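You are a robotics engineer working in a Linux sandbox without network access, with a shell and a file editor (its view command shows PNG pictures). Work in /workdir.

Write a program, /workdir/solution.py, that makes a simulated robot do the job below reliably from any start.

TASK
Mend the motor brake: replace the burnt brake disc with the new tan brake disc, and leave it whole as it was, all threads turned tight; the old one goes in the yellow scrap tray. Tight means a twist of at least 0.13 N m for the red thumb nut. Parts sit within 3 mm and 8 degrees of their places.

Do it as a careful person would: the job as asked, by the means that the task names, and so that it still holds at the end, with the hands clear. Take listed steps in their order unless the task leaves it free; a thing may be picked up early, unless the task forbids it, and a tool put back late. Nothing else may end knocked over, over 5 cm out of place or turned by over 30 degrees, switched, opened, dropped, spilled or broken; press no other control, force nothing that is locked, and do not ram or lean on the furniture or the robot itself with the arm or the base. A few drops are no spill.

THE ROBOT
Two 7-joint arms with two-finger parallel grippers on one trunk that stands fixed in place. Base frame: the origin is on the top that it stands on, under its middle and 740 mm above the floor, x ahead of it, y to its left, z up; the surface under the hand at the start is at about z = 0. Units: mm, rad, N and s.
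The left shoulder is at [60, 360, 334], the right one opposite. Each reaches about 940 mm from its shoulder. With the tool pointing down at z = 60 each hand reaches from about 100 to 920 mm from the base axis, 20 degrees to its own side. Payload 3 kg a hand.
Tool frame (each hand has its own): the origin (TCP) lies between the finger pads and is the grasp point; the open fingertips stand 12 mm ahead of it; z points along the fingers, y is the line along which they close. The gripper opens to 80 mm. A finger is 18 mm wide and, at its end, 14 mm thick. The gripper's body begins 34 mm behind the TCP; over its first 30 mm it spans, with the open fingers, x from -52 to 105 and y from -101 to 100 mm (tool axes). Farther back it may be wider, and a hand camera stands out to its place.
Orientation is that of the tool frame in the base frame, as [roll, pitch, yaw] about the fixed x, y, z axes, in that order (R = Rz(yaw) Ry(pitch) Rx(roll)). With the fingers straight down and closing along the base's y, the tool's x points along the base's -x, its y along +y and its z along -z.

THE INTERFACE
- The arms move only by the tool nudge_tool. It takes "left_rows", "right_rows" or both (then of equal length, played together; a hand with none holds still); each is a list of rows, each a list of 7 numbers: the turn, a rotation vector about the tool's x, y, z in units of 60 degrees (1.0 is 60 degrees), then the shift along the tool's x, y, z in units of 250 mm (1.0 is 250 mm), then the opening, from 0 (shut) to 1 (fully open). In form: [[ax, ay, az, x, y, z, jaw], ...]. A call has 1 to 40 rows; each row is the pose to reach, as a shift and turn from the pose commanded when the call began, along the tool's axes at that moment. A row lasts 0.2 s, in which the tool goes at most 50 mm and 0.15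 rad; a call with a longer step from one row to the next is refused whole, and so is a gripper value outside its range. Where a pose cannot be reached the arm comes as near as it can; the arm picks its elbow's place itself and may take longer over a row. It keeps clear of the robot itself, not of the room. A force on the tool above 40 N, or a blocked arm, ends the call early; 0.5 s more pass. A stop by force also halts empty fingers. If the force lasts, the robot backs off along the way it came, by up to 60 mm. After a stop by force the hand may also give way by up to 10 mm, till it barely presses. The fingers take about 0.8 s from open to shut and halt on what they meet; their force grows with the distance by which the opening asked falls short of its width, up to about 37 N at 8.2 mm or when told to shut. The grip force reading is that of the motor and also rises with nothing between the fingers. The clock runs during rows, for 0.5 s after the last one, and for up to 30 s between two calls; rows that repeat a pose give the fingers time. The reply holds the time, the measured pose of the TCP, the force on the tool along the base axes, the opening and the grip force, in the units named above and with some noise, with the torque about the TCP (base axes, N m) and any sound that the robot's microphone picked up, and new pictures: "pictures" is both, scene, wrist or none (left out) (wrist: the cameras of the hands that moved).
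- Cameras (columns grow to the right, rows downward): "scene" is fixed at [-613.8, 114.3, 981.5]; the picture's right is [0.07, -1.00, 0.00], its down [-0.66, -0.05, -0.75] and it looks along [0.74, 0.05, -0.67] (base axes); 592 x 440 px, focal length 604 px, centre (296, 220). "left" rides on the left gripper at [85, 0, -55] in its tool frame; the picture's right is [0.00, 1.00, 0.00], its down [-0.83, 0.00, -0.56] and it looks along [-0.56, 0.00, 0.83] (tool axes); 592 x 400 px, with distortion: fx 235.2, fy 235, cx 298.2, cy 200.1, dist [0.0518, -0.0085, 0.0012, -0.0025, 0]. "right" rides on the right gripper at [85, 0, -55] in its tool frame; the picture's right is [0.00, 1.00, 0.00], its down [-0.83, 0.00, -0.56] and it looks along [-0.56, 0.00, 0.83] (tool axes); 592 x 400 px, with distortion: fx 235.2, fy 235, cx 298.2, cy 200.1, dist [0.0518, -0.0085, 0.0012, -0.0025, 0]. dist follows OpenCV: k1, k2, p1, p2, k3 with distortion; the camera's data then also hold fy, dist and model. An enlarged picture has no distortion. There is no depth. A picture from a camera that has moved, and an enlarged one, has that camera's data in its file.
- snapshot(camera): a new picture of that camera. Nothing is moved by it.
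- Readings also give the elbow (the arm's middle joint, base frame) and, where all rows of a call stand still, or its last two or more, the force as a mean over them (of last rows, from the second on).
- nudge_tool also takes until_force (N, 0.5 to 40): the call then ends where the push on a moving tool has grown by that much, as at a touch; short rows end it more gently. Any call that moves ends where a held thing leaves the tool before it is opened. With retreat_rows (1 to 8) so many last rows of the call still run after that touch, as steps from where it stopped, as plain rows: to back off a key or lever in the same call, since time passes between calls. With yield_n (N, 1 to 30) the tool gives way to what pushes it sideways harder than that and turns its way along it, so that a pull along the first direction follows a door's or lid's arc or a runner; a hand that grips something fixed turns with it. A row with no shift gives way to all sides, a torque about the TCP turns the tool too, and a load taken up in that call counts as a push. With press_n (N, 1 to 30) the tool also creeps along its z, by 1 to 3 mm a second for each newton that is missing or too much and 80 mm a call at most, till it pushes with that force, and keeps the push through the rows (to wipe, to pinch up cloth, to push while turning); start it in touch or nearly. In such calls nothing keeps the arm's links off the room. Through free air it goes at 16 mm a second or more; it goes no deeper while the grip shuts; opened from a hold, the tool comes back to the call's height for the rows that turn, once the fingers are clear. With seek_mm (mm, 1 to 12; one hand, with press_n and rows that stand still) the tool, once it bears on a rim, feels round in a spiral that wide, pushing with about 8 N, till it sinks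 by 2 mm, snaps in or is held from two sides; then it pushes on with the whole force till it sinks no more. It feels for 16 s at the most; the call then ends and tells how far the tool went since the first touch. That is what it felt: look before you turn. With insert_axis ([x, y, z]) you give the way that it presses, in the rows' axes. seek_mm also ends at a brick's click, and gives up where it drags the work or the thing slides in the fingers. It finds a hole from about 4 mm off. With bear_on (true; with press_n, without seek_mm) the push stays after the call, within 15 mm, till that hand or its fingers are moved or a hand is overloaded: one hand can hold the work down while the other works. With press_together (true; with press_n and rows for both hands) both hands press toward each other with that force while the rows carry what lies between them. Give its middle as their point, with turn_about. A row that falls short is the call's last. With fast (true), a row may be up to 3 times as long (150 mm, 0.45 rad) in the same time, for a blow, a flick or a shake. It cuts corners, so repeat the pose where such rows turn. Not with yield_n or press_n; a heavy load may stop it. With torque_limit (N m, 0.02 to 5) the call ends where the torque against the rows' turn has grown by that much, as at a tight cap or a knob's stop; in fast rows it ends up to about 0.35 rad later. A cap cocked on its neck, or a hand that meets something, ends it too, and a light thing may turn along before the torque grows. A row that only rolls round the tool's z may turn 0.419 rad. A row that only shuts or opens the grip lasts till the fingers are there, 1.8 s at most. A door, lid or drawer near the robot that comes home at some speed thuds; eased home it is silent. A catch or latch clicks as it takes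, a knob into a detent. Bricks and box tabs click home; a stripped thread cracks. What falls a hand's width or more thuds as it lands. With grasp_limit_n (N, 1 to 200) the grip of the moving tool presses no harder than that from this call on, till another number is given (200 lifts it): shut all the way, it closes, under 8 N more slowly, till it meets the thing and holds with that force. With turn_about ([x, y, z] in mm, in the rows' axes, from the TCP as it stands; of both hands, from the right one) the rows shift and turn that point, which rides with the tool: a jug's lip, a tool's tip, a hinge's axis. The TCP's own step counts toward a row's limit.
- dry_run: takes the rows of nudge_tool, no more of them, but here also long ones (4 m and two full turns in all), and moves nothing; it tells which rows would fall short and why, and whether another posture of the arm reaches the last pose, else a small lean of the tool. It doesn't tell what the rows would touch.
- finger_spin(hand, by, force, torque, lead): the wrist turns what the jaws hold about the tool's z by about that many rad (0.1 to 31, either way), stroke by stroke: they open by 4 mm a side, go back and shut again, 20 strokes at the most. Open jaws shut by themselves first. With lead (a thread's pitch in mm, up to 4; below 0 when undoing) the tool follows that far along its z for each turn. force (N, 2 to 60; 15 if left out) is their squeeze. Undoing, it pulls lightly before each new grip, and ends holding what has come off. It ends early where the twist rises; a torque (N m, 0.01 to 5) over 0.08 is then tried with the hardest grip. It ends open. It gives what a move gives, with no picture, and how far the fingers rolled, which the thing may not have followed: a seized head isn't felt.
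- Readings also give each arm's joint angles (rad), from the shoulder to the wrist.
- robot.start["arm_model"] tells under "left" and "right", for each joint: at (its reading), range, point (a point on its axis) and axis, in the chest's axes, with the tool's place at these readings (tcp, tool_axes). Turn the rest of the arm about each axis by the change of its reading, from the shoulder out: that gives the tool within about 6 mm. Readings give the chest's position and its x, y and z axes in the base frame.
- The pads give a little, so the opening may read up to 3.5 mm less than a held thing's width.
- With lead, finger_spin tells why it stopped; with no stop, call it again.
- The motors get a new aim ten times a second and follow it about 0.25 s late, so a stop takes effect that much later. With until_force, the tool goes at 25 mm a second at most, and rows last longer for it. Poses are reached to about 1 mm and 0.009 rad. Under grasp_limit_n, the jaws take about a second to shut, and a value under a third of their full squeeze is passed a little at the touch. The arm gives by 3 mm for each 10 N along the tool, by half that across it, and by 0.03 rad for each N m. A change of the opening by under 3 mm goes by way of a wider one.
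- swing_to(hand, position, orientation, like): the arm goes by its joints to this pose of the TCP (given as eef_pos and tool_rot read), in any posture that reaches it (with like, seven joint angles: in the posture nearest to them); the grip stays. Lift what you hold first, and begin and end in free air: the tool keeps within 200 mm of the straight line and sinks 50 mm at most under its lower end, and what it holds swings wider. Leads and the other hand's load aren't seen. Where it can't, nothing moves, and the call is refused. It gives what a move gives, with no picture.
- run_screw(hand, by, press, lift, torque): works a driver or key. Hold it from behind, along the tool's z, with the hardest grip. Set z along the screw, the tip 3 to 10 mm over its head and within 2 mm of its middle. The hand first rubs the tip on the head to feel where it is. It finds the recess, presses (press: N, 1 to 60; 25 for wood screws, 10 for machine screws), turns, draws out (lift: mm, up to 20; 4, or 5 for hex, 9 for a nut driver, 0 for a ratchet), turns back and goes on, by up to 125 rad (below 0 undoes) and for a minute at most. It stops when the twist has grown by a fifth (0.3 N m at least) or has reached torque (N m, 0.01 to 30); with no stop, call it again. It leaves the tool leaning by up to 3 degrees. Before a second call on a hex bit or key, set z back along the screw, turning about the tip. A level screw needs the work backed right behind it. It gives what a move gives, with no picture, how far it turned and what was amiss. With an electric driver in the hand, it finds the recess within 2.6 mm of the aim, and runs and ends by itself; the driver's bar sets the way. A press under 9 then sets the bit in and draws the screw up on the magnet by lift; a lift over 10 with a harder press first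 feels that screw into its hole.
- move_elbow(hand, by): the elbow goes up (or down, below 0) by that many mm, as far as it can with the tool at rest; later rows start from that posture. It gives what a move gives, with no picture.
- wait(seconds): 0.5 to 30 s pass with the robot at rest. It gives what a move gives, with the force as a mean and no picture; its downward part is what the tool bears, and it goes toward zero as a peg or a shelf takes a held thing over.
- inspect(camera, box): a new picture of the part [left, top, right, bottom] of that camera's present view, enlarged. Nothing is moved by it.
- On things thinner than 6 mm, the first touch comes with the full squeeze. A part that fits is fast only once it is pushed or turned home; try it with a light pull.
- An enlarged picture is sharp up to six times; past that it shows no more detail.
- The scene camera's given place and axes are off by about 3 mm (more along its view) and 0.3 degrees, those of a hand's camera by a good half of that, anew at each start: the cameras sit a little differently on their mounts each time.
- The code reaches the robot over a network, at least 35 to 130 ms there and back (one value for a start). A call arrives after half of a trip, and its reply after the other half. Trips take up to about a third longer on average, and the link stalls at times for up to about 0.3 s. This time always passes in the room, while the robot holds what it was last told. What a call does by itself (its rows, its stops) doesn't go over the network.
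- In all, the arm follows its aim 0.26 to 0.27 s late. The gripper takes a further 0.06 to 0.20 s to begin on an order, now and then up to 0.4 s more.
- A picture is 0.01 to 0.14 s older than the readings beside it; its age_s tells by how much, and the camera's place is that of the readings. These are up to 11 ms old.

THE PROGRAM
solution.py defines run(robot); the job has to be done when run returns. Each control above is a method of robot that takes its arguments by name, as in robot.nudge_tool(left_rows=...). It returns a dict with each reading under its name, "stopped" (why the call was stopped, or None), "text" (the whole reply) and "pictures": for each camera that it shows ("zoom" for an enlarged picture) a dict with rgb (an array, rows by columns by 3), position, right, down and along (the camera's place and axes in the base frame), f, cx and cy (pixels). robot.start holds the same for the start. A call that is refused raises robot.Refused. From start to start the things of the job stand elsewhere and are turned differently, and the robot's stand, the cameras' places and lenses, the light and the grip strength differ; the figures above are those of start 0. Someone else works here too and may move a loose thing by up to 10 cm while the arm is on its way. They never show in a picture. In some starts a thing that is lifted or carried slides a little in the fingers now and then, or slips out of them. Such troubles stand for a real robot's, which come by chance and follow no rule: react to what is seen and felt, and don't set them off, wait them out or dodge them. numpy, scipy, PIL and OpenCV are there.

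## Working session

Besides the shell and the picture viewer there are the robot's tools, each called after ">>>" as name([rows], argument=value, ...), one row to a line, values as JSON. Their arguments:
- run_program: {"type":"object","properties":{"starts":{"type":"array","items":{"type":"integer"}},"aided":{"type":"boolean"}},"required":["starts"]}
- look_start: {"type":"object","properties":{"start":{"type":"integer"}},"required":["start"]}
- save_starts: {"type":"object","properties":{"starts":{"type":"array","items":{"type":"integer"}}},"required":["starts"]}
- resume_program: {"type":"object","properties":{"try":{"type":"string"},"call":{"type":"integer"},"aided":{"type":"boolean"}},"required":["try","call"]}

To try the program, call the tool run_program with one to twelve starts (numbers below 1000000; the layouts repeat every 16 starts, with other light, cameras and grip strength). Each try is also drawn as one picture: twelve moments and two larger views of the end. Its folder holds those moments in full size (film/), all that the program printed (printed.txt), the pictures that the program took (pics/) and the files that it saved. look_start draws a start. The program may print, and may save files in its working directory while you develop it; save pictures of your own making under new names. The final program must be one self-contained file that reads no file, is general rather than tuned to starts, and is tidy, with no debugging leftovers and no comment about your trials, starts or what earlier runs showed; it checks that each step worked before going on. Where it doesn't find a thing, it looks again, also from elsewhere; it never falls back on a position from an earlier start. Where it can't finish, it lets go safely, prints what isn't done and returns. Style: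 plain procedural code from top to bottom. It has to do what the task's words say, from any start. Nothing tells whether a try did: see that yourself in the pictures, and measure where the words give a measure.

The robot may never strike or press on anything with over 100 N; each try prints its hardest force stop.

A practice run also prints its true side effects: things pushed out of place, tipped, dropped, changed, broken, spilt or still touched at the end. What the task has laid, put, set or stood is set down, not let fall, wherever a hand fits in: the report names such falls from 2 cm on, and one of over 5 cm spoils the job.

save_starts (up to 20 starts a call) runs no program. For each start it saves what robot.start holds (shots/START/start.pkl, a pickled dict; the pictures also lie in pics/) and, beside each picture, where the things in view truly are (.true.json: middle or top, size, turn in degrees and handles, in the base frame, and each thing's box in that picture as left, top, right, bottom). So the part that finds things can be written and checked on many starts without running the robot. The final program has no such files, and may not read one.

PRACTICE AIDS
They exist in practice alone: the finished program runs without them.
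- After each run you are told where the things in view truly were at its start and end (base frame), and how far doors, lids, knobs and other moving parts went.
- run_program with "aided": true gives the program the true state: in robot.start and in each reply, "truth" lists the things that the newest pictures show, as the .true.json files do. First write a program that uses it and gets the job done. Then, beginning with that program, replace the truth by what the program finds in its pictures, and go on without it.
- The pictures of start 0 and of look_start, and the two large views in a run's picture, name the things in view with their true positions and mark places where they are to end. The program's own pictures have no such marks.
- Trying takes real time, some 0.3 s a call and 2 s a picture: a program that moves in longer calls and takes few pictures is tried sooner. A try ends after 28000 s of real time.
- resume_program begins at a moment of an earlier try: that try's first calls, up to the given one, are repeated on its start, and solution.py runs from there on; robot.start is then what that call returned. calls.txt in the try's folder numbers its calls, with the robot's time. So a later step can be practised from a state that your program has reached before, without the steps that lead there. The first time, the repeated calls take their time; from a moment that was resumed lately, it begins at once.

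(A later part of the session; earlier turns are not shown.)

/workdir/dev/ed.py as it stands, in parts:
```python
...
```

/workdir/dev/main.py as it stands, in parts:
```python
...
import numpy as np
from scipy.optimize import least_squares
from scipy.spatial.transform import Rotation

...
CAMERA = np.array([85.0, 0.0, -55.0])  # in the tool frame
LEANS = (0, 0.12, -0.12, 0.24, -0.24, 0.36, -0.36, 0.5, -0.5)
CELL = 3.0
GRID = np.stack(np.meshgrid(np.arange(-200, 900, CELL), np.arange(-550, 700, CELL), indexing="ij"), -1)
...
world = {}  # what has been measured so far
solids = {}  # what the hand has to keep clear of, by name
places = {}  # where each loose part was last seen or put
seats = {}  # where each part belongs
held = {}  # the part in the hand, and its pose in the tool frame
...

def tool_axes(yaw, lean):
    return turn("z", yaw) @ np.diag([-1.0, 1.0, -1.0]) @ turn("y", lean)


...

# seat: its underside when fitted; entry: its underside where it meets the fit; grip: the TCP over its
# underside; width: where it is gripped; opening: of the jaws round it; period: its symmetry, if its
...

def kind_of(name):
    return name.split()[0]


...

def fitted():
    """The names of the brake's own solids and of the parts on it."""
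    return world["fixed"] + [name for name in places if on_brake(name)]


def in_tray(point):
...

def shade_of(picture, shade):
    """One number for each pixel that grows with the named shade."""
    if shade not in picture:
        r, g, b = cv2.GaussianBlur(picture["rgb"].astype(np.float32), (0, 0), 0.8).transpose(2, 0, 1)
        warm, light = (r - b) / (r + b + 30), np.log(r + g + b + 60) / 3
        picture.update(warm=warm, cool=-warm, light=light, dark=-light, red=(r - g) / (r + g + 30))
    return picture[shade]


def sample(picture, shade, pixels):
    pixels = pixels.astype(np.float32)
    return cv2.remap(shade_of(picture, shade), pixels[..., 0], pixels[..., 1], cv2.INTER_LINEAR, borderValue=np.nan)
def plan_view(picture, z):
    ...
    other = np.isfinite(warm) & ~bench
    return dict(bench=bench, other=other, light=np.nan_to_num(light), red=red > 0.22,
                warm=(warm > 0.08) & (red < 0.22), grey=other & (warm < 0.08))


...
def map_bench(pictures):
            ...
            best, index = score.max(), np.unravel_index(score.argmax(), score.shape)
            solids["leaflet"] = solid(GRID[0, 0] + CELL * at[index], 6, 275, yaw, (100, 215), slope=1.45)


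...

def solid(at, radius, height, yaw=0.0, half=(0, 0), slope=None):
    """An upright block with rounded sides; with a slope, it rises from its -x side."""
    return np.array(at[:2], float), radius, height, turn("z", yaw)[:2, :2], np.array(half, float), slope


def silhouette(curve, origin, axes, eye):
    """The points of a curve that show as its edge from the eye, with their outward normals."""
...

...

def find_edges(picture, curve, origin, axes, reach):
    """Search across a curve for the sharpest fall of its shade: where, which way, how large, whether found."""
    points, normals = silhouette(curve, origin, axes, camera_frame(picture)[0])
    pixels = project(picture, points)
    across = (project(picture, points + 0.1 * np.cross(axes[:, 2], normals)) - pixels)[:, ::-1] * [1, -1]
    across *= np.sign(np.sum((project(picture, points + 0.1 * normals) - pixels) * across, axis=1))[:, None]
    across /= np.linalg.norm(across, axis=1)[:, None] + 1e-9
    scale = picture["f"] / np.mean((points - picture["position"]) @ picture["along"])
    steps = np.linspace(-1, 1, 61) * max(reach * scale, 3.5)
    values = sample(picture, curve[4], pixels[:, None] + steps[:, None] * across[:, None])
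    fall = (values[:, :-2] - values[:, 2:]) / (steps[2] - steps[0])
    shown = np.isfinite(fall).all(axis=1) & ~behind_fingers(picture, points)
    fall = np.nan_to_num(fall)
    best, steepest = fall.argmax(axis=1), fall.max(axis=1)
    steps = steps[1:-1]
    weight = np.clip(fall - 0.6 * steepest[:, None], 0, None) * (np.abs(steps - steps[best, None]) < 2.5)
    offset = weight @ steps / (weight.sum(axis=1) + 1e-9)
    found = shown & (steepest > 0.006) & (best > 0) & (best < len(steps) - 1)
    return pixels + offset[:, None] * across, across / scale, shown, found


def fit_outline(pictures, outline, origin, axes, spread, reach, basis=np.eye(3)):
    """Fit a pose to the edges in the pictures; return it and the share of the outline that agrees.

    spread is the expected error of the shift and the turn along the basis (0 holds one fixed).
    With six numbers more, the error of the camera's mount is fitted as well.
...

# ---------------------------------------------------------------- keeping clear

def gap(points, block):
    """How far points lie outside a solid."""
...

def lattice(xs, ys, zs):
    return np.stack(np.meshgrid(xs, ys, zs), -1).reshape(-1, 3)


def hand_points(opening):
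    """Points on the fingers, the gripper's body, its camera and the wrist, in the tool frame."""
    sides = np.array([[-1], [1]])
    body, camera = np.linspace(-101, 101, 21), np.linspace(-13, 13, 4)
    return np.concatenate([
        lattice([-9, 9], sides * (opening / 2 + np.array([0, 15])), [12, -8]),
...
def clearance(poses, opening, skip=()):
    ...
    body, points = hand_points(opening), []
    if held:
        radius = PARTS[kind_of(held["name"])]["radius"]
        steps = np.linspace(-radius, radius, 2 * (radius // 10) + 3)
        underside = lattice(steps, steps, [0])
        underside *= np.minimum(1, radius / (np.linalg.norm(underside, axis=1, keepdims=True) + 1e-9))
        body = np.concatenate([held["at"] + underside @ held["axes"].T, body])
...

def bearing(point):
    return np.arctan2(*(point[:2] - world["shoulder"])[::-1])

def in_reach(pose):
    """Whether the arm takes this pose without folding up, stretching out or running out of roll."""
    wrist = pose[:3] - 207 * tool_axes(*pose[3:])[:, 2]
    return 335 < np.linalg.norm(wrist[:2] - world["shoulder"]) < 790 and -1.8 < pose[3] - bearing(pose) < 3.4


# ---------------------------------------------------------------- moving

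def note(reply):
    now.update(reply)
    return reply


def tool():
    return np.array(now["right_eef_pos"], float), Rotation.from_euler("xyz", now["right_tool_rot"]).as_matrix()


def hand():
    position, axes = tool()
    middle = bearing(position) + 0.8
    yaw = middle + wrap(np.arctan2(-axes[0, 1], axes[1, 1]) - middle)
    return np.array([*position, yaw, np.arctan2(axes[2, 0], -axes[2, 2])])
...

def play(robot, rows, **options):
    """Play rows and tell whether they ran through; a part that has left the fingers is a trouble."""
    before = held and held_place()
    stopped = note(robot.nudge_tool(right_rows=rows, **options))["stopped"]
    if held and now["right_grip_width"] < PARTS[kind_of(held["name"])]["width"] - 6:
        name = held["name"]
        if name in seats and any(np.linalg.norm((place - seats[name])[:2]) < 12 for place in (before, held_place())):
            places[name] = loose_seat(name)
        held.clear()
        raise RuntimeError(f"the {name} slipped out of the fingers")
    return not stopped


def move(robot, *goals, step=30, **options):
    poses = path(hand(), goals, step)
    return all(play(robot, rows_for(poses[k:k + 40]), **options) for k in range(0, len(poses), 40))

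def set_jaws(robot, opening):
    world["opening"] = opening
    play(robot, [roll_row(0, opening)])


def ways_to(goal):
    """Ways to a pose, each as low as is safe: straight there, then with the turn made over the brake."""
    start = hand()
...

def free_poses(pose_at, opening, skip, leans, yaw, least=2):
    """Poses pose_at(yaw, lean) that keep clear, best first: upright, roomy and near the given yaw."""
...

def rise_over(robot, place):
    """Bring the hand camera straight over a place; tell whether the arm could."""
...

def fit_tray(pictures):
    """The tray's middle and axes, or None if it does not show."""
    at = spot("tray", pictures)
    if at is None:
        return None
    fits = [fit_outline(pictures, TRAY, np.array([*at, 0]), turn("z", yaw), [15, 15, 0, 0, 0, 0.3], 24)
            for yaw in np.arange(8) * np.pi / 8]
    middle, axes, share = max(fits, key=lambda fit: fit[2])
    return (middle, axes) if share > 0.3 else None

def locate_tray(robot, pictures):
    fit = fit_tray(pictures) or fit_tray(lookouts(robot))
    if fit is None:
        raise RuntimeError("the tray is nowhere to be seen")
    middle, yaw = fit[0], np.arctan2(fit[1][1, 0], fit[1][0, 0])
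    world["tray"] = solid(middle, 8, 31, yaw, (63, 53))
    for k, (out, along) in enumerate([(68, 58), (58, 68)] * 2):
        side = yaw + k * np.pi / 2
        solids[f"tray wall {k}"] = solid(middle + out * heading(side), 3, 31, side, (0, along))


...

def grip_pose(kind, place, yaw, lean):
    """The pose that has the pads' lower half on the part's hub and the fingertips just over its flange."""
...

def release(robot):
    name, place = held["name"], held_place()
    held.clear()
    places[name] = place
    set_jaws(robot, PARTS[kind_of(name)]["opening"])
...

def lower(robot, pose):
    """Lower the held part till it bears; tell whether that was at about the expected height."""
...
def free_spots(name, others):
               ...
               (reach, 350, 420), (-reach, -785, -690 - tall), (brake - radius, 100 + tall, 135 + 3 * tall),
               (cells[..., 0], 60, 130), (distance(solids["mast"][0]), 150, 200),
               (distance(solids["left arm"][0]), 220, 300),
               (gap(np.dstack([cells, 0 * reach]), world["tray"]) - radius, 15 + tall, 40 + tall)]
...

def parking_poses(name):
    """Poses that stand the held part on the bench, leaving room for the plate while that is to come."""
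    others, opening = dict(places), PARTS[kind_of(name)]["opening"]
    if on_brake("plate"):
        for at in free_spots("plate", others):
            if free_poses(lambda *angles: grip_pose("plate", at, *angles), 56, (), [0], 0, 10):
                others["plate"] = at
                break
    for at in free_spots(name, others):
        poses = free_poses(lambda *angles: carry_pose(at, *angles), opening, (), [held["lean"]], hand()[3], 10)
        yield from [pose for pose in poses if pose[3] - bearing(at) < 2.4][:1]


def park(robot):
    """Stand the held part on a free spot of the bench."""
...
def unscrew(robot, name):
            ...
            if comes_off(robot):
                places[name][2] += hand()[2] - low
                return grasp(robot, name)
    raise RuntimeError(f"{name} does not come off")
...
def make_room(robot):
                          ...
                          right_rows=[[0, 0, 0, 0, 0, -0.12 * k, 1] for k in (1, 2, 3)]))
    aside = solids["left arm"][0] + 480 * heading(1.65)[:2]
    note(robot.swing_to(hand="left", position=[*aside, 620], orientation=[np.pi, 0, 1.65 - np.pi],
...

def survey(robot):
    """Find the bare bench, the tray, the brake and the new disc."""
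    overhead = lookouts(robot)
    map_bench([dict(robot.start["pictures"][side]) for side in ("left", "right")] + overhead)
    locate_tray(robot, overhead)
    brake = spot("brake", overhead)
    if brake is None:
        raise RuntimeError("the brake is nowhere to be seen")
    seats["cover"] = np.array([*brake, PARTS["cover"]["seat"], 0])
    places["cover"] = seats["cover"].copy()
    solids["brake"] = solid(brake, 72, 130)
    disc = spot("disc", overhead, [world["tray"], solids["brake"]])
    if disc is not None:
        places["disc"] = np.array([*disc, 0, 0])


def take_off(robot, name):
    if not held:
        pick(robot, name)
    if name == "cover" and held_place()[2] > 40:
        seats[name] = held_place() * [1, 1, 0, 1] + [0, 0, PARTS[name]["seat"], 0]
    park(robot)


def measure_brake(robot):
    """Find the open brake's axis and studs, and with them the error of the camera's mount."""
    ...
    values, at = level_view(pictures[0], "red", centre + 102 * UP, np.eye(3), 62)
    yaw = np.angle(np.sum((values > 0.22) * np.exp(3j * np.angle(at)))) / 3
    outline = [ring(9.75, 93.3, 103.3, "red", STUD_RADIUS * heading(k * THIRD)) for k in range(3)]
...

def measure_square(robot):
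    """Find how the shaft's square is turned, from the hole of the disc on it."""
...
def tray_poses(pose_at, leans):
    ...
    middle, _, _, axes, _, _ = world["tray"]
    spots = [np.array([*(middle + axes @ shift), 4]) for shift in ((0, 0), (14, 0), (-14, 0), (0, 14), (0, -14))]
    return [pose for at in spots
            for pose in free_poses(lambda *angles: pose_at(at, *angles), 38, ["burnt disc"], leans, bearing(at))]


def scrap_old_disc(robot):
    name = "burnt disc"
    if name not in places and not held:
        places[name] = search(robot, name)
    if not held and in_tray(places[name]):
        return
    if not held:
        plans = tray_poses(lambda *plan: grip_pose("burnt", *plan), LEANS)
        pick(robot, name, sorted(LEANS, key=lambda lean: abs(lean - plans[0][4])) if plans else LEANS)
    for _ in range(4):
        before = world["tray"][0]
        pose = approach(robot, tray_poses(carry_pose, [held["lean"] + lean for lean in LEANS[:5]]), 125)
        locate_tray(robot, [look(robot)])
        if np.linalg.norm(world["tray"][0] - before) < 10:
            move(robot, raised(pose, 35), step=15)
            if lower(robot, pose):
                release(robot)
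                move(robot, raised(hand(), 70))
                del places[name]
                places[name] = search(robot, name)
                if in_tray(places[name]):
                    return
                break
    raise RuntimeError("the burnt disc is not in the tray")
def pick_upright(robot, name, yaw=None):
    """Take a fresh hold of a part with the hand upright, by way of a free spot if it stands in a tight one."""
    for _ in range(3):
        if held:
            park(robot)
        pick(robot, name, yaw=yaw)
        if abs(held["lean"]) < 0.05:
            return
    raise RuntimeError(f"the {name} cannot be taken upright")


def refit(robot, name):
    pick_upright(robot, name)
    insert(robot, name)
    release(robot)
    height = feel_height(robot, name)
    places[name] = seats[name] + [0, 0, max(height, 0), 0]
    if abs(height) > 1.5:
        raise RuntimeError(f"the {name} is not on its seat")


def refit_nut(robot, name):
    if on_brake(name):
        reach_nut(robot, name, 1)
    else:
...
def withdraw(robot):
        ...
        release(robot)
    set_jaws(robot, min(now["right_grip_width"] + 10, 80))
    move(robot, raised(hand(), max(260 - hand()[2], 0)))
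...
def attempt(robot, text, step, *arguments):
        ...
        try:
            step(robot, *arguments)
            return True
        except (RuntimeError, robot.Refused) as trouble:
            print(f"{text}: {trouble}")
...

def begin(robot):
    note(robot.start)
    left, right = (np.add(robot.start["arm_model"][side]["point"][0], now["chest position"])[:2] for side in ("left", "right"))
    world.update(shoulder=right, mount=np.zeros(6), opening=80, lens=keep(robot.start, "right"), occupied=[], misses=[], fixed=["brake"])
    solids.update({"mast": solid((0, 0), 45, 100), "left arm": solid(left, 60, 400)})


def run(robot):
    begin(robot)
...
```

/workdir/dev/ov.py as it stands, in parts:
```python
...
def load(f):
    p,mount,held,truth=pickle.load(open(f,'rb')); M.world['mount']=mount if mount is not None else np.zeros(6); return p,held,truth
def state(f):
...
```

```bash
cd /workdir; cp dev/main.py dev/main_v3.py; python3 - <<'E'
import sys; sys.path.insert(0,'dev')
from ed import Ed
e=Ed()
e.rep('''from scipy.optimize import least_squares
''','''from scipy.linalg import null_space
from scipy.optimize import least_squares
''')
e.rep('''LEANS = (0, 0.12, -0.12, 0.24, -0.24, 0.36, -0.36, 0.5, -0.5)
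''','''SIGHT = np.array([-0.39, 0.0, 0.92])  # a line of sight that passes clear of the fingers
LEANS = sorted(0.06 * np.arange(-8, 9), key=abs)
''')
e.rep('''solids = {}  # what the hand has to keep clear of, by name
places = {}  # where each loose part was last seen or put
''','''solids = {}  # the blocks that the hand has to keep clear of, by name
places = {}  # where each loose part stands upright
doubts = {}  # where a part was last, if it is not known how it lies
''')
e.fn('ring','''
def lattice(xs, ys, zs):
    return np.stack(np.meshgrid(xs, ys, zs), -1).reshape(-1, 3)


def ring(radius, heights, at=(0, 0, 0)):
    """Points round a circle, on each of the heights."""
    return np.array([at + radius * heading(a) + z * UP for z in heights for a in np.arange(64) * np.pi / 32])
''')
e.fn('prism','''
def shape(shade, *rings):
    """A convex shape spanned by rings, with the shade by which it stands out in a picture."""
    return np.concatenate(rings), shade
''')
a=e.t.index('# seat: its underside'); b=e.t.index('def kind_of')
e.t=e.t[:a]+'''# radius and flange: the size of its lower step; width and height: of its hub; seat: its underside when
# fitted; entry: its underside where it meets the fit; grip: the TCP over its underside; opening: of
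# the jaws round it; period: its symmetry, if its turn matters; probe: the opening with which its
# height is felt, and the level that the fingertips meet; outline: its rim, then what shows on its top.
PARTS = {
    "cover": dict(radius=68, flange=59, width=34, height=79, seat=72, entry=78, grip=72, opening=60, period=None,
                  probe=(0, 79), outline=[shape("warm", ring(67.5, (0, 59))), shape("dark", ring(16.8, (61, 78.3)))]),
    "wheel": dict(radius=24, flange=2, width=21, height=17, seat=108, entry=121, grip=15.5, opening=36, period=None,
                  probe=(0, 17), outline=[shape("dark", ring(23.85, (0, 1.8))), shape("light", ring(10.85, (1.8, 16.1)))]),
    "nut": dict(radius=10, flange=14, width=19, height=14, seat=91, entry=104, grip=14.5, opening=27, period=None,
                probe=(6, 14), outline=[shape("red", ring(9.75, (2.3, 12.3)), ring(7, (0,)))]),
    "plate": dict(radius=58, flange=5, width=46, height=17, seat=86, entry=104, grip=19, opening=56, period=THIRD,
                  probe=(56, 5), outline=[shape("warm", *[ring(9, (1, 3.7), STUD_RADIUS * heading(k * THIRD)) for k in range(3)])]),
    "disc": dict(radius=28, flange=8, width=25, height=19, seat=78, entry=121, grip=21, opening=38, period=np.pi / 2,
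                 probe=(38, 8), outline=[shape("warm", ring(27.95, (0, 7.6))), shape("cool", ring(13, (18.6,)))]),
}
PARTS["burnt"] = dict(PARTS["disc"], outline=[shape("dark", ring(27.95, (0, 7.6)))])
TRAY = [shape("warm", *[ring(12, (0, 30), corner) for corner in lattice([-58, 58], [-48, 48], [0])])]
# Points on the gripper's body, on its camera and round the wrist, in the tool frame.
GRIPPER = np.concatenate([
    lattice([-20, -10, 0, 10, 20], np.linspace(-101, 101, 21), [-35]),
    lattice([-23, 23], np.linspace(-101, 101, 21), [-47, -60, -80, -110]),
    lattice([-27, 27], np.linspace(-40, 40, 9), [-47, -58]),
    lattice([-31, 31], np.linspace(-40, 40, 9), [-70, -95]),
    lattice([-53, -42, -32], np.linspace(-17, 17, 5), [-45, -58, -70, -84]),
    *[lattice([x], np.linspace(-13, 13, 4), [z]) for x, z in ((75, -62), (85, -56), (95, -50), (102, -59), (108, -68))],
    lattice([40, 50, 60, 70], [0], [-75]),
    ring(70, [-150])[::4],
])


'''+e.t[b:]
e.fn('fitted','''
def fitted():
    """The names of the brake and of the parts on it."""
    return ["brake"] + [name for name in places if on_brake(name)]
''')
e.fn('shade_of','''
def shade_of(picture, shade):
    """One number for each pixel that grows with the named shade; dark passes over thin light lines."""
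    if shade not in picture:
        r, g, b = cv2.GaussianBlur(picture["rgb"].astype(np.float32), (0, 0), 0.8).transpose(2, 0, 1)
        warm, light = (r - b) / (r + b + 30), np.log(r + g + b + 60) / 3
        dark = -cv2.morphologyEx(light, cv2.MORPH_OPEN, cv2.getStructuringElement(cv2.MORPH_ELLIPSE, (11, 11)))
        red = (r - g - 0.6 * np.maximum(g - b, 0)) / (r + g + 30)
        picture.update(warm=warm, cool=-warm, light=light, dark=dark, red=red)
    return picture[shade]
''')
e.rep('''red=red > 0.22,
                warm=(warm > 0.08) & (red < 0.22),''','''red=red > 0.12,
                warm=(warm > 0.08) & (red < 0.16),''')
e.fn('spot','''
def spots(kind, pictures, taken=()):
    """Roughly where such a thing may stand within the arm's reach, outside the taken blocks; likeliest first."""
    score = np.max([likeness(kind, picture) for picture in pictures], axis=0)
    cells = np.dstack([GRID, np.zeros(score.shape)])
    for block in [solid((0, 0), 75, 100), *taken, *solids.get("leaflet", [])]:
        score[gap(cells, block) < 0] = 0
    score[(GRID[..., 0] < -60) | (world["edge"] == 0) | (np.linalg.norm(GRID - world["shoulder"], axis=-1) > 850)] = 0
    score, found = cv2.GaussianBlur(score, (0, 0), 1.0), []
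    while score.max() > 0.45 and len(found) < 3:
        near = np.linalg.norm(GRID - GRID[np.unravel_index(score.argmax(), score.shape)], axis=-1) < 25
        found.append(np.array([*GRID[near & (score > 0.9 * score.max())].mean(axis=0), 0]))
        score[near] = 0
    return found
''')
e.rep('''solids["leaflet"] = solid(GRID[0, 0] + CELL * at[index], 6, 275, yaw, (100, 215), slope=1.45)''',
      '''solids["leaflet"] = [solid(GRID[0, 0] + CELL * at[index], 6, 275, yaw, (112, 215), slope=1.8)]''')
sol='''
def solid(at, radius, height, yaw=0.0, half=(0, 0), slope=None):
    """An upright block with rounded sides; with a slope, it rises from its -x side."""
    return np.array(at[:2], float), radius, height, turn("z", yaw)[:2, :2], np.array(half, float), slope
'''
e.fn('solid','')
e.fn('silhouette','''
def silhouette(picture, points, origin, axes, count=64):
    """The points of a convex shape that show as its edge, and their outward normals; in its own frame."""
    eye, middle = axes.T @ (camera_frame(picture)[0] - origin), points.mean(axis=0)
    flat = (points - eye) @ null_space([middle - eye]) / ((points - eye) @ (middle - eye))[:, None]
    loop = cv2.convexHull((1e6 * flat).astype(np.float32), returnPoints=False)[:, 0]
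    loop = np.append(loop, loop[0])
    lengths = np.append(0, np.cumsum(np.linalg.norm(np.diff(flat[loop], axis=0), axis=1)))
    steps = (np.arange(count) + 0.5) * lengths[-1] / count
    edge = np.column_stack([np.interp(steps, lengths, column) for column in points[loop].T])
    normals = np.cross(np.diff(points[loop], axis=0)[np.searchsorted(lengths, steps) - 1], edge - eye)
    return edge, normals * (np.sign(np.sum(normals * (edge - middle), axis=1)) / np.linalg.norm(normals, axis=1))[:, None]
''')
e.fn('find_edges','''
def find_edges(picture, curve, origin, axes, reach):
    """Search across the edge of a shape for the sharpest fall of its shade.

    Returns the points at which one is found, its pixels, the steps across it in mm for
    each pixel, and how many points were in view.
    """
    edge, normals = silhouette(picture, curve[0], origin, axes)
    points = origin + edge @ axes.T
    pixels = project(picture, points)
    across = project(picture, points + normals @ axes.T) - pixels
    scale = np.linalg.norm(across, axis=1, keepdims=True) + 1e-9
    across = across / scale
    steps = np.linspace(-1, 1, 61) * max(reach * scale.mean(), 3.5)
    values = sample(picture, curve[1], pixels[:, None] + steps[:, None] * across[:, None])
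    fall = (values[:, :-2] - values[:, 2:]) / (steps[2] - steps[0])
    shown = np.isfinite(fall).all(axis=1) & ~behind_fingers(picture, points)
    fall = np.nan_to_num(fall)
    best, steepest = fall.argmax(axis=1), fall.max(axis=1)
    steps = steps[1:-1]
    weight = np.clip(fall - 0.6 * steepest[:, None], 0, None) * (np.abs(steps - steps[best, None]) < 2.5)
    offset = weight @ steps / (weight.sum(axis=1) + 1e-9)
    found = shown & (steepest > 0.006) & (best > 0) & (best < len(steps) - 1)
    return edge[found], (pixels + offset[:, None] * across)[found], (across / scale)[found], shown.sum()
''')
e.fn('fit_outline','''
def fit_outline(pictures, outline, origin, axes, spread, reach):
    """Fit a pose to the edges in the pictures; return it and the share of the outline that agrees.

    spread is the expected error of the shift and of the turn along the axes (0 holds one fixed).
    With six numbers more, the error of the camera's mount is fitted as well.
    """
    spread = np.array(spread, float)
    free = np.flatnonzero(spread)
    views = [(picture, curve) for picture in pictures for curve in outline]

    def pose(x):
        full = np.zeros(len(spread))
        full[free] = x * spread[free]
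        if len(full) > 6:
            world["mount"] = full[6:]
        return origin + axes @ full[:3], axes @ Rotation.from_rotvec(full[3:6]).as_matrix()

    def misses(x):
        at, turned = pose(x)
        return np.concatenate([np.sum((project(picture, at + edge @ turned.T) - pixels) * across, axis=1)
                               for (picture, _), (edge, pixels, across, _) in zip(views, edges)])

    def cost(x):
        miss = misses(x) / (0.15 * max(span, 1))
        return np.concatenate([0.5 * np.sign(miss) * np.sqrt(np.log1p(miss ** 2)), x])

    x = np.zeros(len(free))
    for span in (reach, reach, reach / 2, reach / 4 + 0.3, 0.9, 0.9):
        edges = [find_edges(*view, *pose(x), span) for view in views]
        x = least_squares(cost, x, max_nfev=10).x
    slack = np.maximum(0.45, 0.8 * np.linalg.norm(np.concatenate([edge[2] for edge in edges]), axis=1))
    share = np.sum(np.abs(misses(x)) < slack) / max(sum(edge[3] for edge in edges), 30)
    return (*pose(x), share)


def contrast(pictures, outline, origins, axes, band):
    """For each origin, the share of the outline along which the shade falls within a band."""
    falls = []
    for picture in pictures:
        for points, shade in outline:
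            edge, normals = silhouette(picture, points, origins.mean(axis=0), axes, 20)
            inner, outer = (sample(picture, shade, project(picture, origins[:, None] + (edge + side * normals) @ axes.T))
                            for side in (-band, band))
            falls.append(np.nan_to_num(np.clip((inner - outer) / 0.1, -1, 1)))
    return np.mean(falls, axis=(0, 2))


def attitudes(kind):
    """The ways in which a part may lie, as axes; the cover and the plate cannot be turned over."""
    tilts = (0, 0.2, 0.4) if kind in ("cover", "plate") else np.linspace(0, np.pi, 11)
    yaws = np.arange(0, THIRD, 0.21) if kind == "plate" else [0]
    return [turn("z", way) @ turn("y", tilt) @ turn("z", yaw - way) for tilt in tilts for yaw in yaws
            for way in np.linspace(0, 2 * np.pi, 1 + int(13 * np.sin(tilt)), endpoint=False)]


def fit_fallen(pictures, kind, point, reach):
    """The origin and axes of a part within reach of a point, however it lies; None if none is there."""
    part, guesses, fits = PARTS[kind], [], []
    others = [place[:3] for name, place in places.items() if kind_of(name) == kind]
    for axes in attitudes(kind):
        outline, middle = part["outline"][:2 if axes[2, 2] > 0.5 else 1], part["height"] / 2 * axes[:, 2]
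        origin, lowest = point - middle, (part_points(kind) @ axes[2]).min()
        for span in (reach, reach / 4):
            origins = origin + lattice(*[np.linspace(-span, span, 13)] * 3)
            score = contrast(pictures, outline, origins, axes, span / 10 + 1)
            score[origins[:, 2] + lowest < -2 - span / 10] = -1
            for other in others:
                score[np.linalg.norm(origins + middle - other - part["height"] / 2 * UP, axis=1) < 14] = -1
            origin = origins[score.argmax()]
        guesses.append((score.max(), outline, origin, axes))
    for _, *guess in sorted(guesses, key=lambda guess: -guess[0])[:12]:
        origin, axes, share = fit_outline(pictures, *guess, [4, 4, 4, 0.2, 0.2, 0.2 * (kind == "plate")], 4)
        sunk = max(-1 - origin[2] - (part_points(kind) @ axes[2]).min(), 0)
        fits.append((share - 0.1 * sunk + 0.03 * axes[2, 2], origin, axes))
    merit, origin, axes = max(fits, key=lambda fit: fit[0])
    return (origin, axes) if merit > 0.5 else None
''')
e.rep('''# ---------------------------------------------------------------- keeping clear

''','''# ---------------------------------------------------------------- keeping clear
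'''+sol+'\n\n')
a=e.t.rindex('def lattice'); b=e.t.index('def bearing')
e.t=e.t[:a]+'''def part_points(kind):
    """Points on a part's underside, on its flange and on its hub, in its own frame."""
    part = PARTS[kind]
    steps = np.linspace(-1, 1, 2 * (part["radius"] // 10) + 3)
    face = lattice(steps, steps, [0])
    face /= np.maximum(np.linalg.norm(face, axis=1, keepdims=True), 1)
    return np.concatenate([face * part["radius"], face * part["radius"] + part["flange"] * UP,
                           face * part["width"] / 2 + part["height"] * UP])


def part_blocks(name):
    place, part = places[name], PARTS[kind_of(name)]
    hub = solid(place, part["width"] / 2, place[2] + part["height"])
    if name != "plate":
        return [hub, solid(place, part["radius"], place[2] + part["flange"])]
    return [hub] + [solid(place[:3] - 20 * heading(corner), 14, place[2] + part["flange"], corner, (0, 39))
                    for corner in place[3] + THIRD * np.arange(3)]


def obstacles(skip):
    things = {**solids, **{name: part_blocks(name) for name in places}}
    return [block for name, blocks in things.items() if name not in skip for block in blocks]


def in_sight(point, radius, pose, skip):
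    """Whether nothing stands between a circle about a point and the hand camera at this pose."""
    rim = ring(radius, [5], point[:3])[::4]
    rays = rim + np.linspace(0, 1, 40)[:, None, None] * (pose[:3] + tool_axes(*pose[3:]) @ CAMERA - rim)
    return all(gap(rays, block).min() > 0 for block in obstacles(skip))


def clearance(poses, opening, skip=()):
    """For each pose, the least gap between the hand, with what it holds, and the things round it."""
    sides, points = np.array([[-1], [1]]), []
    body = np.concatenate([held.get("points", np.empty((0, 3))),
                           lattice([-9, 9], sides * (opening / 2 + np.array([0, 15])), [12, -8]),
                           lattice([-10, 10], sides * (opening / 2 + 28), [-24]), GRIPPER])
    for pose in poses:
        hand_at = pose[:3] + body @ tool_axes(*pose[3:]).T
        forearm = hand_at[-16:] - 90 * heading(bearing(pose))
        points.append(np.concatenate([hand_at, forearm]))
    points = np.array(points)
    return np.min([gap(points, block).min(axis=1) for block in obstacles(skip)], axis=0)


'''+e.t[b:]
e.fn('in_reach','''
def in_reach(pose):
    """Whether the arm takes this pose without folding up, stretching out, running out of roll or meeting the bench."""
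    axes = tool_axes(*pose[3:])
    stretch = np.linalg.norm((pose[:3] - 207 * axes[:, 2])[:2] - world["shoulder"])
    return 335 < stretch < 790 and -1.8 < pose[3] - bearing(pose) < 3.4 and pose[2] + (GRIPPER @ axes[2]).min() > 5
''')
e.fn('note','''
def note(reply):
    """Keep the readings. The aim is the hand's place without the scatter of the single move."""
    now.update(reply)
    if np.linalg.norm(tool()[0] - world["aim"]) > 6:
        world["aim"] = tool()[0]
    return reply
''')
e.rep('''    position, axes = tool()
    rows, last = [], np.zeros(3)
''','''    position, axes = world["aim"], tool()[1]
    rows, last = [], np.zeros(3)
''')
e.fn('play','''
def play(robot, rows, **options):
    """Play rows and tell whether they ran through; a part that has left the fingers is a trouble."""
    shift = tool()[1] @ rows[-1][3:6] * 250
    reply = robot.nudge_tool(right_rows=rows, **options)
    world["aim"] = world["aim"] + shift
    stopped = note(reply)["stopped"]
    trust = 1 if stopped or "press_n" in options else 0.25 * shift.any()
    world["aim"] += trust * (tool()[0] - world["aim"])
    if held and now["right_grip_width"] < held["width"] - 6:
        name = held["name"]
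        held.clear()
        raise RuntimeError(f"the {name} slipped out of the fingers")
    return not stopped
''')
e.fn('set_jaws','''
def set_jaws(robot, opening):
    world["opening"] = opening
    for _ in range(3):
        if play(robot, [roll_row(0, opening)]):
            return
''')
e.fn('free_poses','''
def free_poses(pose_at, opening, skip, leans, yaw, least=0):
    """Poses pose_at(yaw, lean) that keep clear, best first: with the first lean, roomy, near the yaw and not failed before."""
    facing = bearing(pose_at(0, 0))
    poses = [pose_at(facing + swing, lean) for lean in leans for swing in np.arange(-1.75, 3.4, np.pi / 36)]
    poses = np.array([pose for pose in poses if in_reach(pose)])
    if not len(poses):
        return []
    room, lean = clearance(poses, opening, skip), np.abs(poses[:, 4] - leans[0])
    cost = (lean > 0) + 5 * lean + 12 / room.clip(1, 30) + 0.2 * np.abs(poses[:, 3] - yaw) \\
        + 0.1 * (poses[:, 3] - facing - 0.5) ** 2 \\
        + sum(20 * np.all(np.abs(poses - failed) < [15, 15, 15, 0.5, 0.2], axis=1) for failed in world["failed"])
    return [poses[k] for k in np.argsort(cost) if room[k] > least]
''')
e.fn('search','''
def examine(robot, name, point, reach):
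    """Look for a part about a point, from above and from two sides; return its origin and axes, or None."""
    radius, pictures = reach + PARTS[kind_of(name)]["radius"], []

    def pose_at(yaw, lean):
        return np.array([*(point - tool_axes(yaw, lean) @ (CAMERA + (230 + radius / 2) * SIGHT)), yaw, lean])

    set_jaws(robot, 80)
    for lean, swing in ((0.4, 0.5), (-0.2, 1.7), (-0.2, -0.7)):
        poses = free_poses(pose_at, 80, (), [lean, lean + 0.2], bearing(point) + swing, 15)
        if lean < 0 and point[2] < 60:
            poses = sorted(poses, key=lambda pose: not in_sight(point, radius - reach, pose, ()))
        if approach(robot, poses, 0, needed=False) is not None:
            pictures.append(zoom(robot, point, radius))
    found = fit_fallen(pictures, kind_of(name), point, reach) if len(pictures) > 1 else None
    if found and name == "disc":
        return found[0], found[1] @ turn("z", square_turn(pictures, *found))
    return found


def hunches(robot, name):
    """Points about which a part may lie, likeliest first, each with how far off it may be."""
    kind, middle = kind_of(name), PARTS[kind_of(name)]["height"] / 2 * UP
    taken = [block for other in places for block in part_blocks(other)]
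    taken += [solid(seats["cover"], 60 + PARTS[kind]["radius"], 10)]
    if name in doubts:
        yield doubts.pop(name)[:3] + middle, 25
    for at in spots(kind, [look(robot)], taken):
        yield at + middle, 25
    yield np.array([*seats["cover"][:2], 95]) + middle / 2, 66
    for at in spots(kind, lookouts(robot), taken):
        yield at + middle, 25
''')
e.fn('measure','''
def measure(robot, name):
    """The exact place of a part that stands upright about where it should, or None."""
    kind, part, place = kind_of(name), PARTS[kind_of(name)], places[name]
    picture = zoom(robot, place[:3] + part["height"] / 2 * UP, 1.15 * part["radius"] + 12)
    yaw = place[3] + wrap(plate_turn(picture, place) - place[3], THIRD) if kind == "plate" else place[3]
    spread = [8, 8, 3 * (kind == "cover"), 0, 0, 0.2 * (kind == "plate")]
    origin, axes, share = fit_outline([picture], part["outline"], place[:3], turn("z", yaw), spread, 8)
    if share < 0.6:
        return None
    yaw = square_turn([picture], origin, np.eye(3)) if kind == "disc" else yaw_of(axes)
    return np.array([*origin[:2], place[2], yaw])
''')
e.rep('''def tool_axes(yaw, lean):''','''def yaw_of(axes):
    return np.arctan2(axes[1, 0], axes[0, 0])


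def tool_axes(yaw, lean):''')
e.fn('rise_over','')
e.fn('fit_tray','''
def fit_tray(pictures):
    """The tray's middle and axes, or None if it does not show."""
    fits = [fit_outline(pictures, TRAY, at, turn("z", yaw), [15, 15, 0, 0, 0, 0.3], 24)
            for at in spots("tray", pictures)[:1] for yaw in np.arange(8) * np.pi / 8]
    middle, axes, share = max(fits, key=lambda fit: fit[2], default=(None, None, 0))
    return (middle, axes) if share > 0.3 else None
''')
e.fn('locate_tray','''
def locate_tray(robot, pictures):
    fit = fit_tray(pictures) or fit_tray(lookouts(robot))
    if fit is None:
        raise RuntimeError("the tray is nowhere to be seen")
    middle, yaw = fit[0], yaw_of(fit[1])
    world["tray"] = solid(middle, 8, 31, yaw, (63, 53))
    solids["tray"] = [solid(middle + out * heading(side), 3, 31, side, (0, 126 - out))
                      for out, side in zip((68, 58, 68, 58), yaw + np.arange(4) * np.pi / 2)]
''')
a=e.t.index('def grip_pose'); b=e.t.index('def lower(')
e.t=e.t[:a]+'''def pad_height(lean):
    """How far the middle of the pads' lower half stands over the lowest corner of the fingertips."""
    return 6 * np.cos(lean) + 9 * abs(np.sin(lean))


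def grip_pose(kind, place, yaw, lean):
    """The pose that has the pads' lower half on the part's hub and the fingertips just over its flange."""
    pads = place[:3] + (PARTS[kind]["grip"] - 12 + pad_height(lean)) * UP
    return np.array([*(pads - 6 * tool_axes(yaw, lean)[:, 2]), yaw, lean])


def carry_pose(place, yaw, lean):
    """The pose that has the held part at this place."""
    axes = tool_axes(yaw, lean)
    return np.array([*(place[:3] - axes @ held["at"])[:2], place[2] - (held["points"] @ axes[2]).min(), yaw, lean])


def held_place():
    position, axes = tool()
    return np.array([*(position + axes @ held["at"]), hand()[3] + held["yaw"]])


def upright_lean(axis, pose):
    """The lean at which a part with this axis stands upright, once it is gripped from this pose."""
    x, _, z = axis @ tool_axes(*pose[3:])
    return np.arctan2(x, -z)


def grasp(robot, name, origin, axes, askew=False):
    """Shut the jaws on a part and note how it lies in them."""
    set_jaws(robot, 0)
    places.pop(name, None)
    pose, width = hand(), now["right_grip_width"]
    if width < 8 if askew else abs(width - PARTS[kind_of(name)]["width"]) > 2.5:
        raise RuntimeError(f"the fingers did not close on the {name}")
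    at, lean = (origin - pose[:3]) @ tool()[1] * [1, 0, 1], upright_lean(axes[:, 2], pose)
    held.update(name=name, at=at, lean=lean, yaw=yaw_of(axes) - pose[3], width=width, askew=askew,
                points=at + part_points(kind_of(name)) @ tool_axes(0, lean))


def release(robot):
    name, opening = held["name"], max(PARTS[kind_of(held["name"])]["opening"], held["width"] + 8)
    (doubts if held["askew"] else places)[name] = held_place()
    held.clear()
    set_jaws(robot, opening)
    move(robot, raised(hand(), 30))


def descend(robot, name, pose):
    """Lower the open fingers round a part till they are there or touch."""
    if hand()[2] > pose[2] + 70 or np.any(np.abs(hand() - pose)[[0, 1, 3, 4]] > [8, 8, 0.03, 0.03]):
        approach(robot, [pose], 60)
    move(robot, pose, step=4, until_force=4)
    if hand()[2] > pose[2] + 4:
        world["failed"].append(pose)
        doubts[name] = places.pop(name, pose)
        raise RuntimeError(f"the hand met something over the {name}")


def take_askew(robot, name, origin, axes):
    """Take a part however it lies, by its hub or else its rim, leaning so that it can be turned upright."""
    part, axis = PARTS[kind_of(name)], axes[:, 2]
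    floor, by_hub = origin[2] + (part_points(kind_of(name)) @ axis).min(), axis[2] > 0.8
    opening = part["opening"] + 4 if by_hub else min(2 * part["radius"] + 12, 80)

    def pose_at(yaw, lean):
        along = part["grip"] - 12 + pad_height(upright_lean(axis, [0, 0, 0, yaw, lean])) if by_hub else part["flange"] / 2
        pads = origin + along * axis
        pads[2] = max(pads[2], floor + 2 + pad_height(lean))
        return np.array([*(pads - 6 * tool_axes(yaw, lean)[:, 2]), yaw, lean])

    def drawback(pose):
        across, lean = abs(axis @ tool_axes(*pose[3:])[:, 1]), upright_lean(axis, pose)
        return int(across / 0.15), round(max(lean - 0.8, -0.5 - lean, 0), 1)

    set_jaws(robot, opening)
    poses = free_poses(pose_at, opening, (), sorted(0.1 * np.arange(-7, 11), key=abs), hand()[3])
    descend(robot, name, approach(robot, sorted(poses, key=drawback), 60))
    grasp(robot, name, origin, axes, askew=True)


def recover(robot, name):
    """Find a part whose place is not known; if it lies askew or on top of something, stand it on the bench."""
    part = PARTS[kind_of(name)]
    for _ in range(6):
        if name in places:
            return
        found = next(filter(None, (examine(robot, name, *hunch) for hunch in hunches(robot, name))), None)
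        if found is None:
            if name not in seats:
                raise RuntimeError(f"the {name} is nowhere to be seen")
            places[name] = loose_seat(name)
            return
        origin, axes = found
        floor, level = 4 * in_tray(origin), axes[2, 2] > np.cos(3 / part["radius"])
        if (level and origin[2] < floor + 4) or (name == "burnt disc" and floor and origin[2] < 30):
            places[name] = np.array([*origin[:2], floor, yaw_of(axes)])
        elif level and name in NUTS and np.linalg.norm(origin - loose_seat(name)[:3]) < 4:
            places[name] = loose_seat(name)
        else:
            take_askew(robot, name, origin, axes)
            park(robot)
    raise RuntimeError(f"the {name} cannot be stood upright")


def pick(robot, name, leans=LEANS, yaw=None):
    """Look where a part is now, and take hold of it."""
    kind, part = kind_of(name), PARTS[kind_of(name)]
    for _ in range(5):
        recover(robot, name)
        if on_brake(name) and kind == "nut":
            return unscrew(robot, name)
        place, skip = places[name], fitted() if on_brake(name) else [name]
        set_jaws(robot, part["opening"])
        poses = free_poses(lambda *angles: grip_pose(kind, place, *angles), part["opening"], skip, leans,
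                           hand()[3] if yaw is None else yaw)
        pose = approach(robot, poses, 60, needed=False)
        found = place if on_brake(name) and "plate" in seats else None
        if found is None and pose is not None and in_sight(place, part["radius"], hand(), skip):
            found = measure(robot, name)
        if found is None:
            doubts[name] = places.pop(name)
            recover(robot, name)
            set_jaws(robot, part["opening"])
        else:
            places[name] = found
        if np.linalg.norm((places[name] - place)[:3]) < 3:
            if pose is None:
                raise RuntimeError(f"there is no room to grip the {name}")
            descend(robot, name, grip_pose(kind, places[name], *pose[3:]))
            return grasp(robot, name, places[name][:3], turn("z", places[name][3]))
    raise RuntimeError(f"the {name} was not found")


'''+e.t[b:]
e.rep('''(distance(solids["mast"][0]), 150, 200),
               (distance(solids["left arm"][0]), 220, 300),''','''(distance(np.zeros(2)), 150, 200),
               (distance(world["left shoulder"]), 220, 300),''')
e.fn('parking_poses','''
def parking_poses(name):
    """Poses that stand the held part on the bench, leaving room for the plate while that is to come."""
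    others, opening = dict(places), max(PARTS[kind_of(name)]["opening"], held["width"] + 8)
    leans = np.linspace(np.clip(held["lean"], -0.7, 1.1), 0, 12) if held["askew"] else [held["lean"]]
    if on_brake("plate"):
        for at in free_spots("plate", others):
            if free_poses(lambda *angles: grip_pose("plate", at, *angles), 56, (), [0], 0, 10):
                others["plate"] = np.array([*at, 0])
                break
    for at in free_spots(name, others):
        poses = free_poses(lambda *angles: carry_pose(at, *angles), opening, (), leans, hand()[3], 10)
        yield from [pose for pose in poses if pose[3] - bearing(at) < 2.4][:1]
''')
e.rep('''            release(robot)
            places[name][2] = 0
            return
''','''            release(robot)
            (places if name in places else doubts)[name][2] = 0
            return
''')
e.rep('''                places[name][2] += hand()[2] - low
                return grasp(robot, name)''','''                return grasp(robot, name, places[name][:3] + (hand()[2] - low) * UP, np.eye(3))''')
e.rep('''aside = solids["left arm"][0] + 480''','''aside = world["left shoulder"] + 480''')
e.fn('survey','''
def survey(robot):
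    """Find the bare bench, the tray, the brake and the new disc."""
    overhead = lookouts(robot)
    map_bench([dict(robot.start["pictures"][side]) for side in ("left", "right")] + overhead)
    locate_tray(robot, overhead)
    brakes = spots("brake", overhead)
    if not brakes:
        raise RuntimeError("the brake is nowhere to be seen")
    seats["cover"] = np.array([*brakes[0][:2], PARTS["cover"]["seat"], 0])
    places["cover"] = seats["cover"].copy()
    solids["brake"] = [solid(brakes[0], 72, 125)]
    for at in spots("disc", overhead, [world["tray"], *solids["brake"]])[:1]:
        places["disc"] = np.array([*at, 0])
''')
e.fn('take_off','''
def take_off(robot, name):
    recover(robot, name)
    if on_brake(name):
        pick(robot, name)
        if name == "cover" and held_place()[2] > 40:
            seats[name] = held_place() * [1, 1, 0, 1] + [0, 0, PARTS[name]["seat"], 0]
        park(robot)
''')
a=e.t.index('    yaw = np.angle(np.sum((values > 0.22)'); b=e.t.index('def measure_square')
e.t=e.t[:a]+'''    yaw = np.angle(np.sum((values > 0.12) * np.exp(3j * np.angle(at)))) / 3
    outline = [(points + at, shade) for kind, at in [("wheel", 108 * UP)] + [("nut", 91 * UP + STUD_RADIUS * heading(k * THIRD)) for k in range(3)]
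               for points, shade in PARTS[kind]["outline"]]
    spread = [5, 5, 0, 0, 0, 0.1, 1.7, 1.7, 1.7, 0.003, 0.003, 0.003]
    centre, axes, share = fit_outline(pictures, outline, centre, turn("z", yaw), spread, 4)
    if share < 0.6:
        world["mount"] = np.zeros(6)
        raise RuntimeError("the open brake does not look as it should")
    yaw = yaw_of(axes)
    solids["brake"] = [solid(centre, 82, 12), solid(centre, 68, 78), solid(centre, 10, 122)]
    seats["cover"][:2] = centre[:2]
    for name in ("wheel", "plate", "burnt disc"):
        seats[name] = np.array([*centre[:2], PARTS[kind_of(name)]["seat"], yaw])
    for k, name in enumerate(NUTS):
        seats[name] = np.array([*(centre + STUD_RADIUS * heading(yaw + k * THIRD))[:2], PARTS["nut"]["seat"], 0])
        solids["brake"] += [solid(seats[name], 6, 87), solid(seats[name], 4, 105)]
    places.update({name: seat.copy() for name, seat in seats.items() if name != "cover"})


'''+e.t[b:]
e.rep('''    spots = [np.array([*(middle + axes @ shift), 4]) for shift in ((0, 0), (14, 0), (-14, 0), (0, 14), (0, -14))]
    return [pose for at in spots
            for pose in free_poses(lambda *angles: pose_at(at, *angles), 38, ["burnt disc"], leans, bearing(at))]''',
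'''    floor = [np.array([*(middle + axes @ shift), 4]) for shift in ((0, 0), (14, 0), (-14, 0), (0, 14), (0, -14))]
    return [pose for at in floor
            for pose in free_poses(lambda *angles: pose_at(at, *angles), 38, ["burnt disc"], leans, bearing(at), 2)]''')
e.fn('scrap_old_disc','''
def scrap_old_disc(robot):
    name = "burnt disc"
    recover(robot, name)
    if in_tray(places[name]):
        return
    plans = tray_poses(lambda *plan: grip_pose("burnt", *plan), LEANS[::2])
    pick(robot, name, sorted(LEANS, key=lambda lean: abs(lean - plans[0][4])) if plans else LEANS)
    for _ in range(4):
        before = world["tray"][0]
        pose = approach(robot, tray_poses(carry_pose, held["lean"] + np.array(LEANS[:9])), 125)
        locate_tray(robot, [look(robot)])
        if np.linalg.norm(world["tray"][0] - before) < 10:
            move(robot, raised(pose, 35), step=15)
            if lower(robot, pose):
                release(robot)
                doubts[name] = places.pop(name)
                recover(robot, name)
                if in_tray(places[name]):
                    return
                break
    raise RuntimeError("the burnt disc is not in the tray")
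''')
e.rep('''    for _ in range(3):
        if held:
            park(robot)
        pick(robot, name, yaw=yaw)
        if abs(held["lean"]) < 0.05:
            return
''','''    for _ in range(3):
        pick(robot, name, yaw=yaw)
        if abs(held["lean"]) < 0.04:
            return
        park(robot)
''')
e.fn('refit','''
def refit(robot, name):
    pick_upright(robot, name)
    insert(robot, name)
    release(robot)
    places[name] = seats[name].copy()
    if abs(feel_height(robot, name)) > 1.5:
        doubts[name] = places.pop(name)
        raise RuntimeError(f"the {name} is not on its seat")
''')
e.rep('''def refit_nut(robot, name):
''','''def refit_nut(robot, name):
    recover(robot, name)
''')
e.rep('''        try:
            step(robot, *arguments)
''','''        try:
            if held:
                park(robot)
            step(robot, *arguments)
''')
e.fn('begin','''
def begin(robot):
    world.update(aim=np.zeros(3), mount=np.zeros(6), opening=80, occupied=[], failed=[])
    world["lens"] = keep(robot.start, "right")
    for side, key in (("left", "left shoulder"), ("right", "shoulder")):
        world[key] = np.add(robot.start["arm_model"][side]["point"][0], now["chest position"])[:2]
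    solids["robot"] = [solid((0, 0), 45, 100), solid(world["left shoulder"], 60, 400)]
''')
e.save()
E
grep -n "spot(\|solids\[\|\"fixed\"\|misses" dev/main.py; wc dev/main.py
```

```text
240:            solids["leaflet"] = [solid(GRID[0, 0] + CELL * at[index], 6, 275, yaw, (112, 215), slope=1.8)]
312:    def misses(x):
318:        miss = misses(x) / (0.15 * max(span, 1))
326:    share = np.sum(np.abs(misses(x)) < slack) / max(sum(edge[3] for edge in edges), 30)
700:    solids["tray"] = [solid(middle + out * heading(side), 3, 31, side, (0, 126 - out))
1077:    solids["brake"] = [solid(brakes[0], 72, 125)]
1078:    for at in spots("disc", overhead, [world["tray"], *solids["brake"]])[:1]:
1109:    solids["brake"] = [solid(centre, 82, 12), solid(centre, 68, 78), solid(centre, 10, 122)]
1115:        solids["brake"] += [solid(seats[name], 6, 87), solid(seats[name], 4, 105)]
1238:    solids["robot"] = [solid((0, 0), 45, 100), solid(world["left shoulder"], 60, 400)]
 1247  7458 57816 dev/main.py
```

```bash
cd /workdir; python3 - <<'E'
import sys; sys.path.insert(0,'dev')
from ed import Ed
e=Ed()
e.rep('''        doubts[name] = places.pop(name, pose)
        raise RuntimeError(f"the hand met something over the {name}")''','''        if name in places:
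            doubts[name] = places.pop(name)
        raise RuntimeError(f"the hand met something over the {name}")''')
e.rep('''        else:
            take_askew(robot, name, origin, axes)
''','''        else:
            doubts[name] = origin
            take_askew(robot, name, origin, axes)
''')
e.rep('''now["right_grip_width"] < held["width"] - 6:''','''now["right_grip_width"] < min(held["width"], PARTS[kind_of(held["name"])]["width"]) - 6:''')
e.rep('''    world["opening"] = opening
    for _ in range(3):
        if play(robot, [roll_row(0, opening)]):''','''    world["opening"] = min(opening, 80)
    for _ in range(3):
        if play(robot, [roll_row(0, world["opening"])]):''')
e.rep('''set_jaws(robot, min(now["right_grip_width"] + 10, 80))''','''set_jaws(robot, now["right_grip_width"] + 10)''')
e.rep('''    taken += [solid(seats["cover"], 60 + PARTS[kind]["radius"], 10)]
''','''    taken += [solid(seats["cover"], 60 + PARTS[kind]["radius"], 10)] + [world["tray"]] * (kind in ("cover", "plate"))
''')
e.save()
s=open('dev/ov.py').read()
a=s.index('def overlay'); b=s.index('def sheet')
s=s[:a]+'''def overlay(p,outline=(),origin=None,axes=None,k=2,span=0.9):
    im=cv2.resize(p['rgb'],None,fx=k,fy=k,interpolation=cv2.INTER_CUBIC)
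    for c in outline:
        pts=origin+M.silhouette(p,c[0],origin,axes)[0]@axes.T; px=M.project(p,pts)
        _,e,ac,sh=M.find_edges(p,c,origin,axes,span)
        for a in px: cv2.circle(im,tuple(int(v) for v in (a+.5)*k),k,(255,0,255),-1)
        for b in e: cv2.circle(im,tuple(int(v) for v in (b+.5)*k),k//2,(0,255,0),-1)
    return im
'''+s[b:]
s=s.replace("M.world['mount']=mount if mount is not None else np.zeros(6); return p,held,truth","M.world['mount']=mount if mount is not None else np.zeros(6); return {k:v for k,v in p.items() if k not in('warm','cool','light','dark','red')},held,truth")
open('dev/ov.py','w').write(s)
E
cat > /tmp/t1.py <<'E'
import sys,glob,re,importlib.util; sys.path.insert(0,'/workdir/dev')
from ov import *
spec=importlib.util.spec_from_file_location('O','/workdir/dev/main_v3.py'); O=importlib.util.module_from_spec(spec); spec.loader.exec_module(O)
# compare old and new measure on every zoom of a loose part
NAMES={'brake cover':'cover','thumb':'nut','plate':'plate','tan brake':'disc','wheel':'wheel'}
res={}
for d in sorted(glob.glob('/workdir/runs/029_start*')):
    if d.endswith('17'): continue
    for f in sorted(glob.glob(d+'/pic_*.pkl')):
        p,h,t=load(f)
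        if 'dist' in p or h: continue
        O.world['mount']=M.world['mount']
        xs=[x for x in t if 'centre' in x and np.linalg.norm(np.array(x['centre'][:2])-p['tool'][0][:2])<12 and any(k in x['name'] for k in NAMES) and (x['centre'][2]<45 or 'cover' in x['name']) and x['tilt']==0]
        if not xs: continue
        x=xs[0]; kind=[v for k,v in NAMES.items() if k in x['name']][0]
        at=np.array([*x['centre'][:2],0 if x['centre'][2]<45 else 72.])+[1.5,-1,0]
        yaw=M.plate_turn(p,np.array([*at,0])) if kind=='plate' else 0
        sp=[8,8,3*(kind=='cover'),0,0,.2*(kind=='plate')]
        a=M.fit_outline([dict(p)],M.PARTS[kind]['outline'],at,M.turn('z',yaw),sp,8)
        b=O.fit_outline([{k:v for k,v in p.items() if k not in('warm','cool','light','dark','red')}],O.PARTS[kind]['outline'],at,M.turn('z',yaw),sp,8)
        res.setdefault(kind,[]).append([*(a[0]-b[0]),np.degrees(M.yaw_of(a[1])-M.yaw_of(b[1])),a[2],b[2],*(a[0][:2]-x['centre'][:2])])
for k,v in res.items():
    v=np.array(v); print(k,len(v),'maxdiff',np.abs(v[:,:4]).max(0),'share new',v[:,4].min().round(2),v[:,4].mean().round(2),'old',v[:,5].min().round(2),v[:,5].mean().round(2),'err rms',np.sqrt((v[:,6:]**2).mean(0)))
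E
time python3 /tmp/t1.py
```

```text
cover 25 maxdiff [0.06 0.12 0.16 0.  ] share new 0.81 0.88 old 0.82 0.91 err rms [1.29 1.17]
disc 17 maxdiff [0.01 0.02 0.   0.  ] share new 0.89 0.97 old 0.87 0.96 err rms [0.58 0.95]
nut 28 maxdiff [0.04 0.04 0.   0.  ] share new 0.91 0.98 old 0.94 0.98 err rms [0.62 0.75]
wheel 8 maxdiff [0.36 0.26 0.   0.  ] share new 0.94 0.96 old 0.87 0.94 err rms [0.57 0.91]
plate 4 maxdiff [12.   17.72  0.    0.26] share new 0.38 0.79 old 0.3 0.42 err rms [9.05 5.97]
real	0m5.410s
user	0m4.988s
sys	0m0.442s
```

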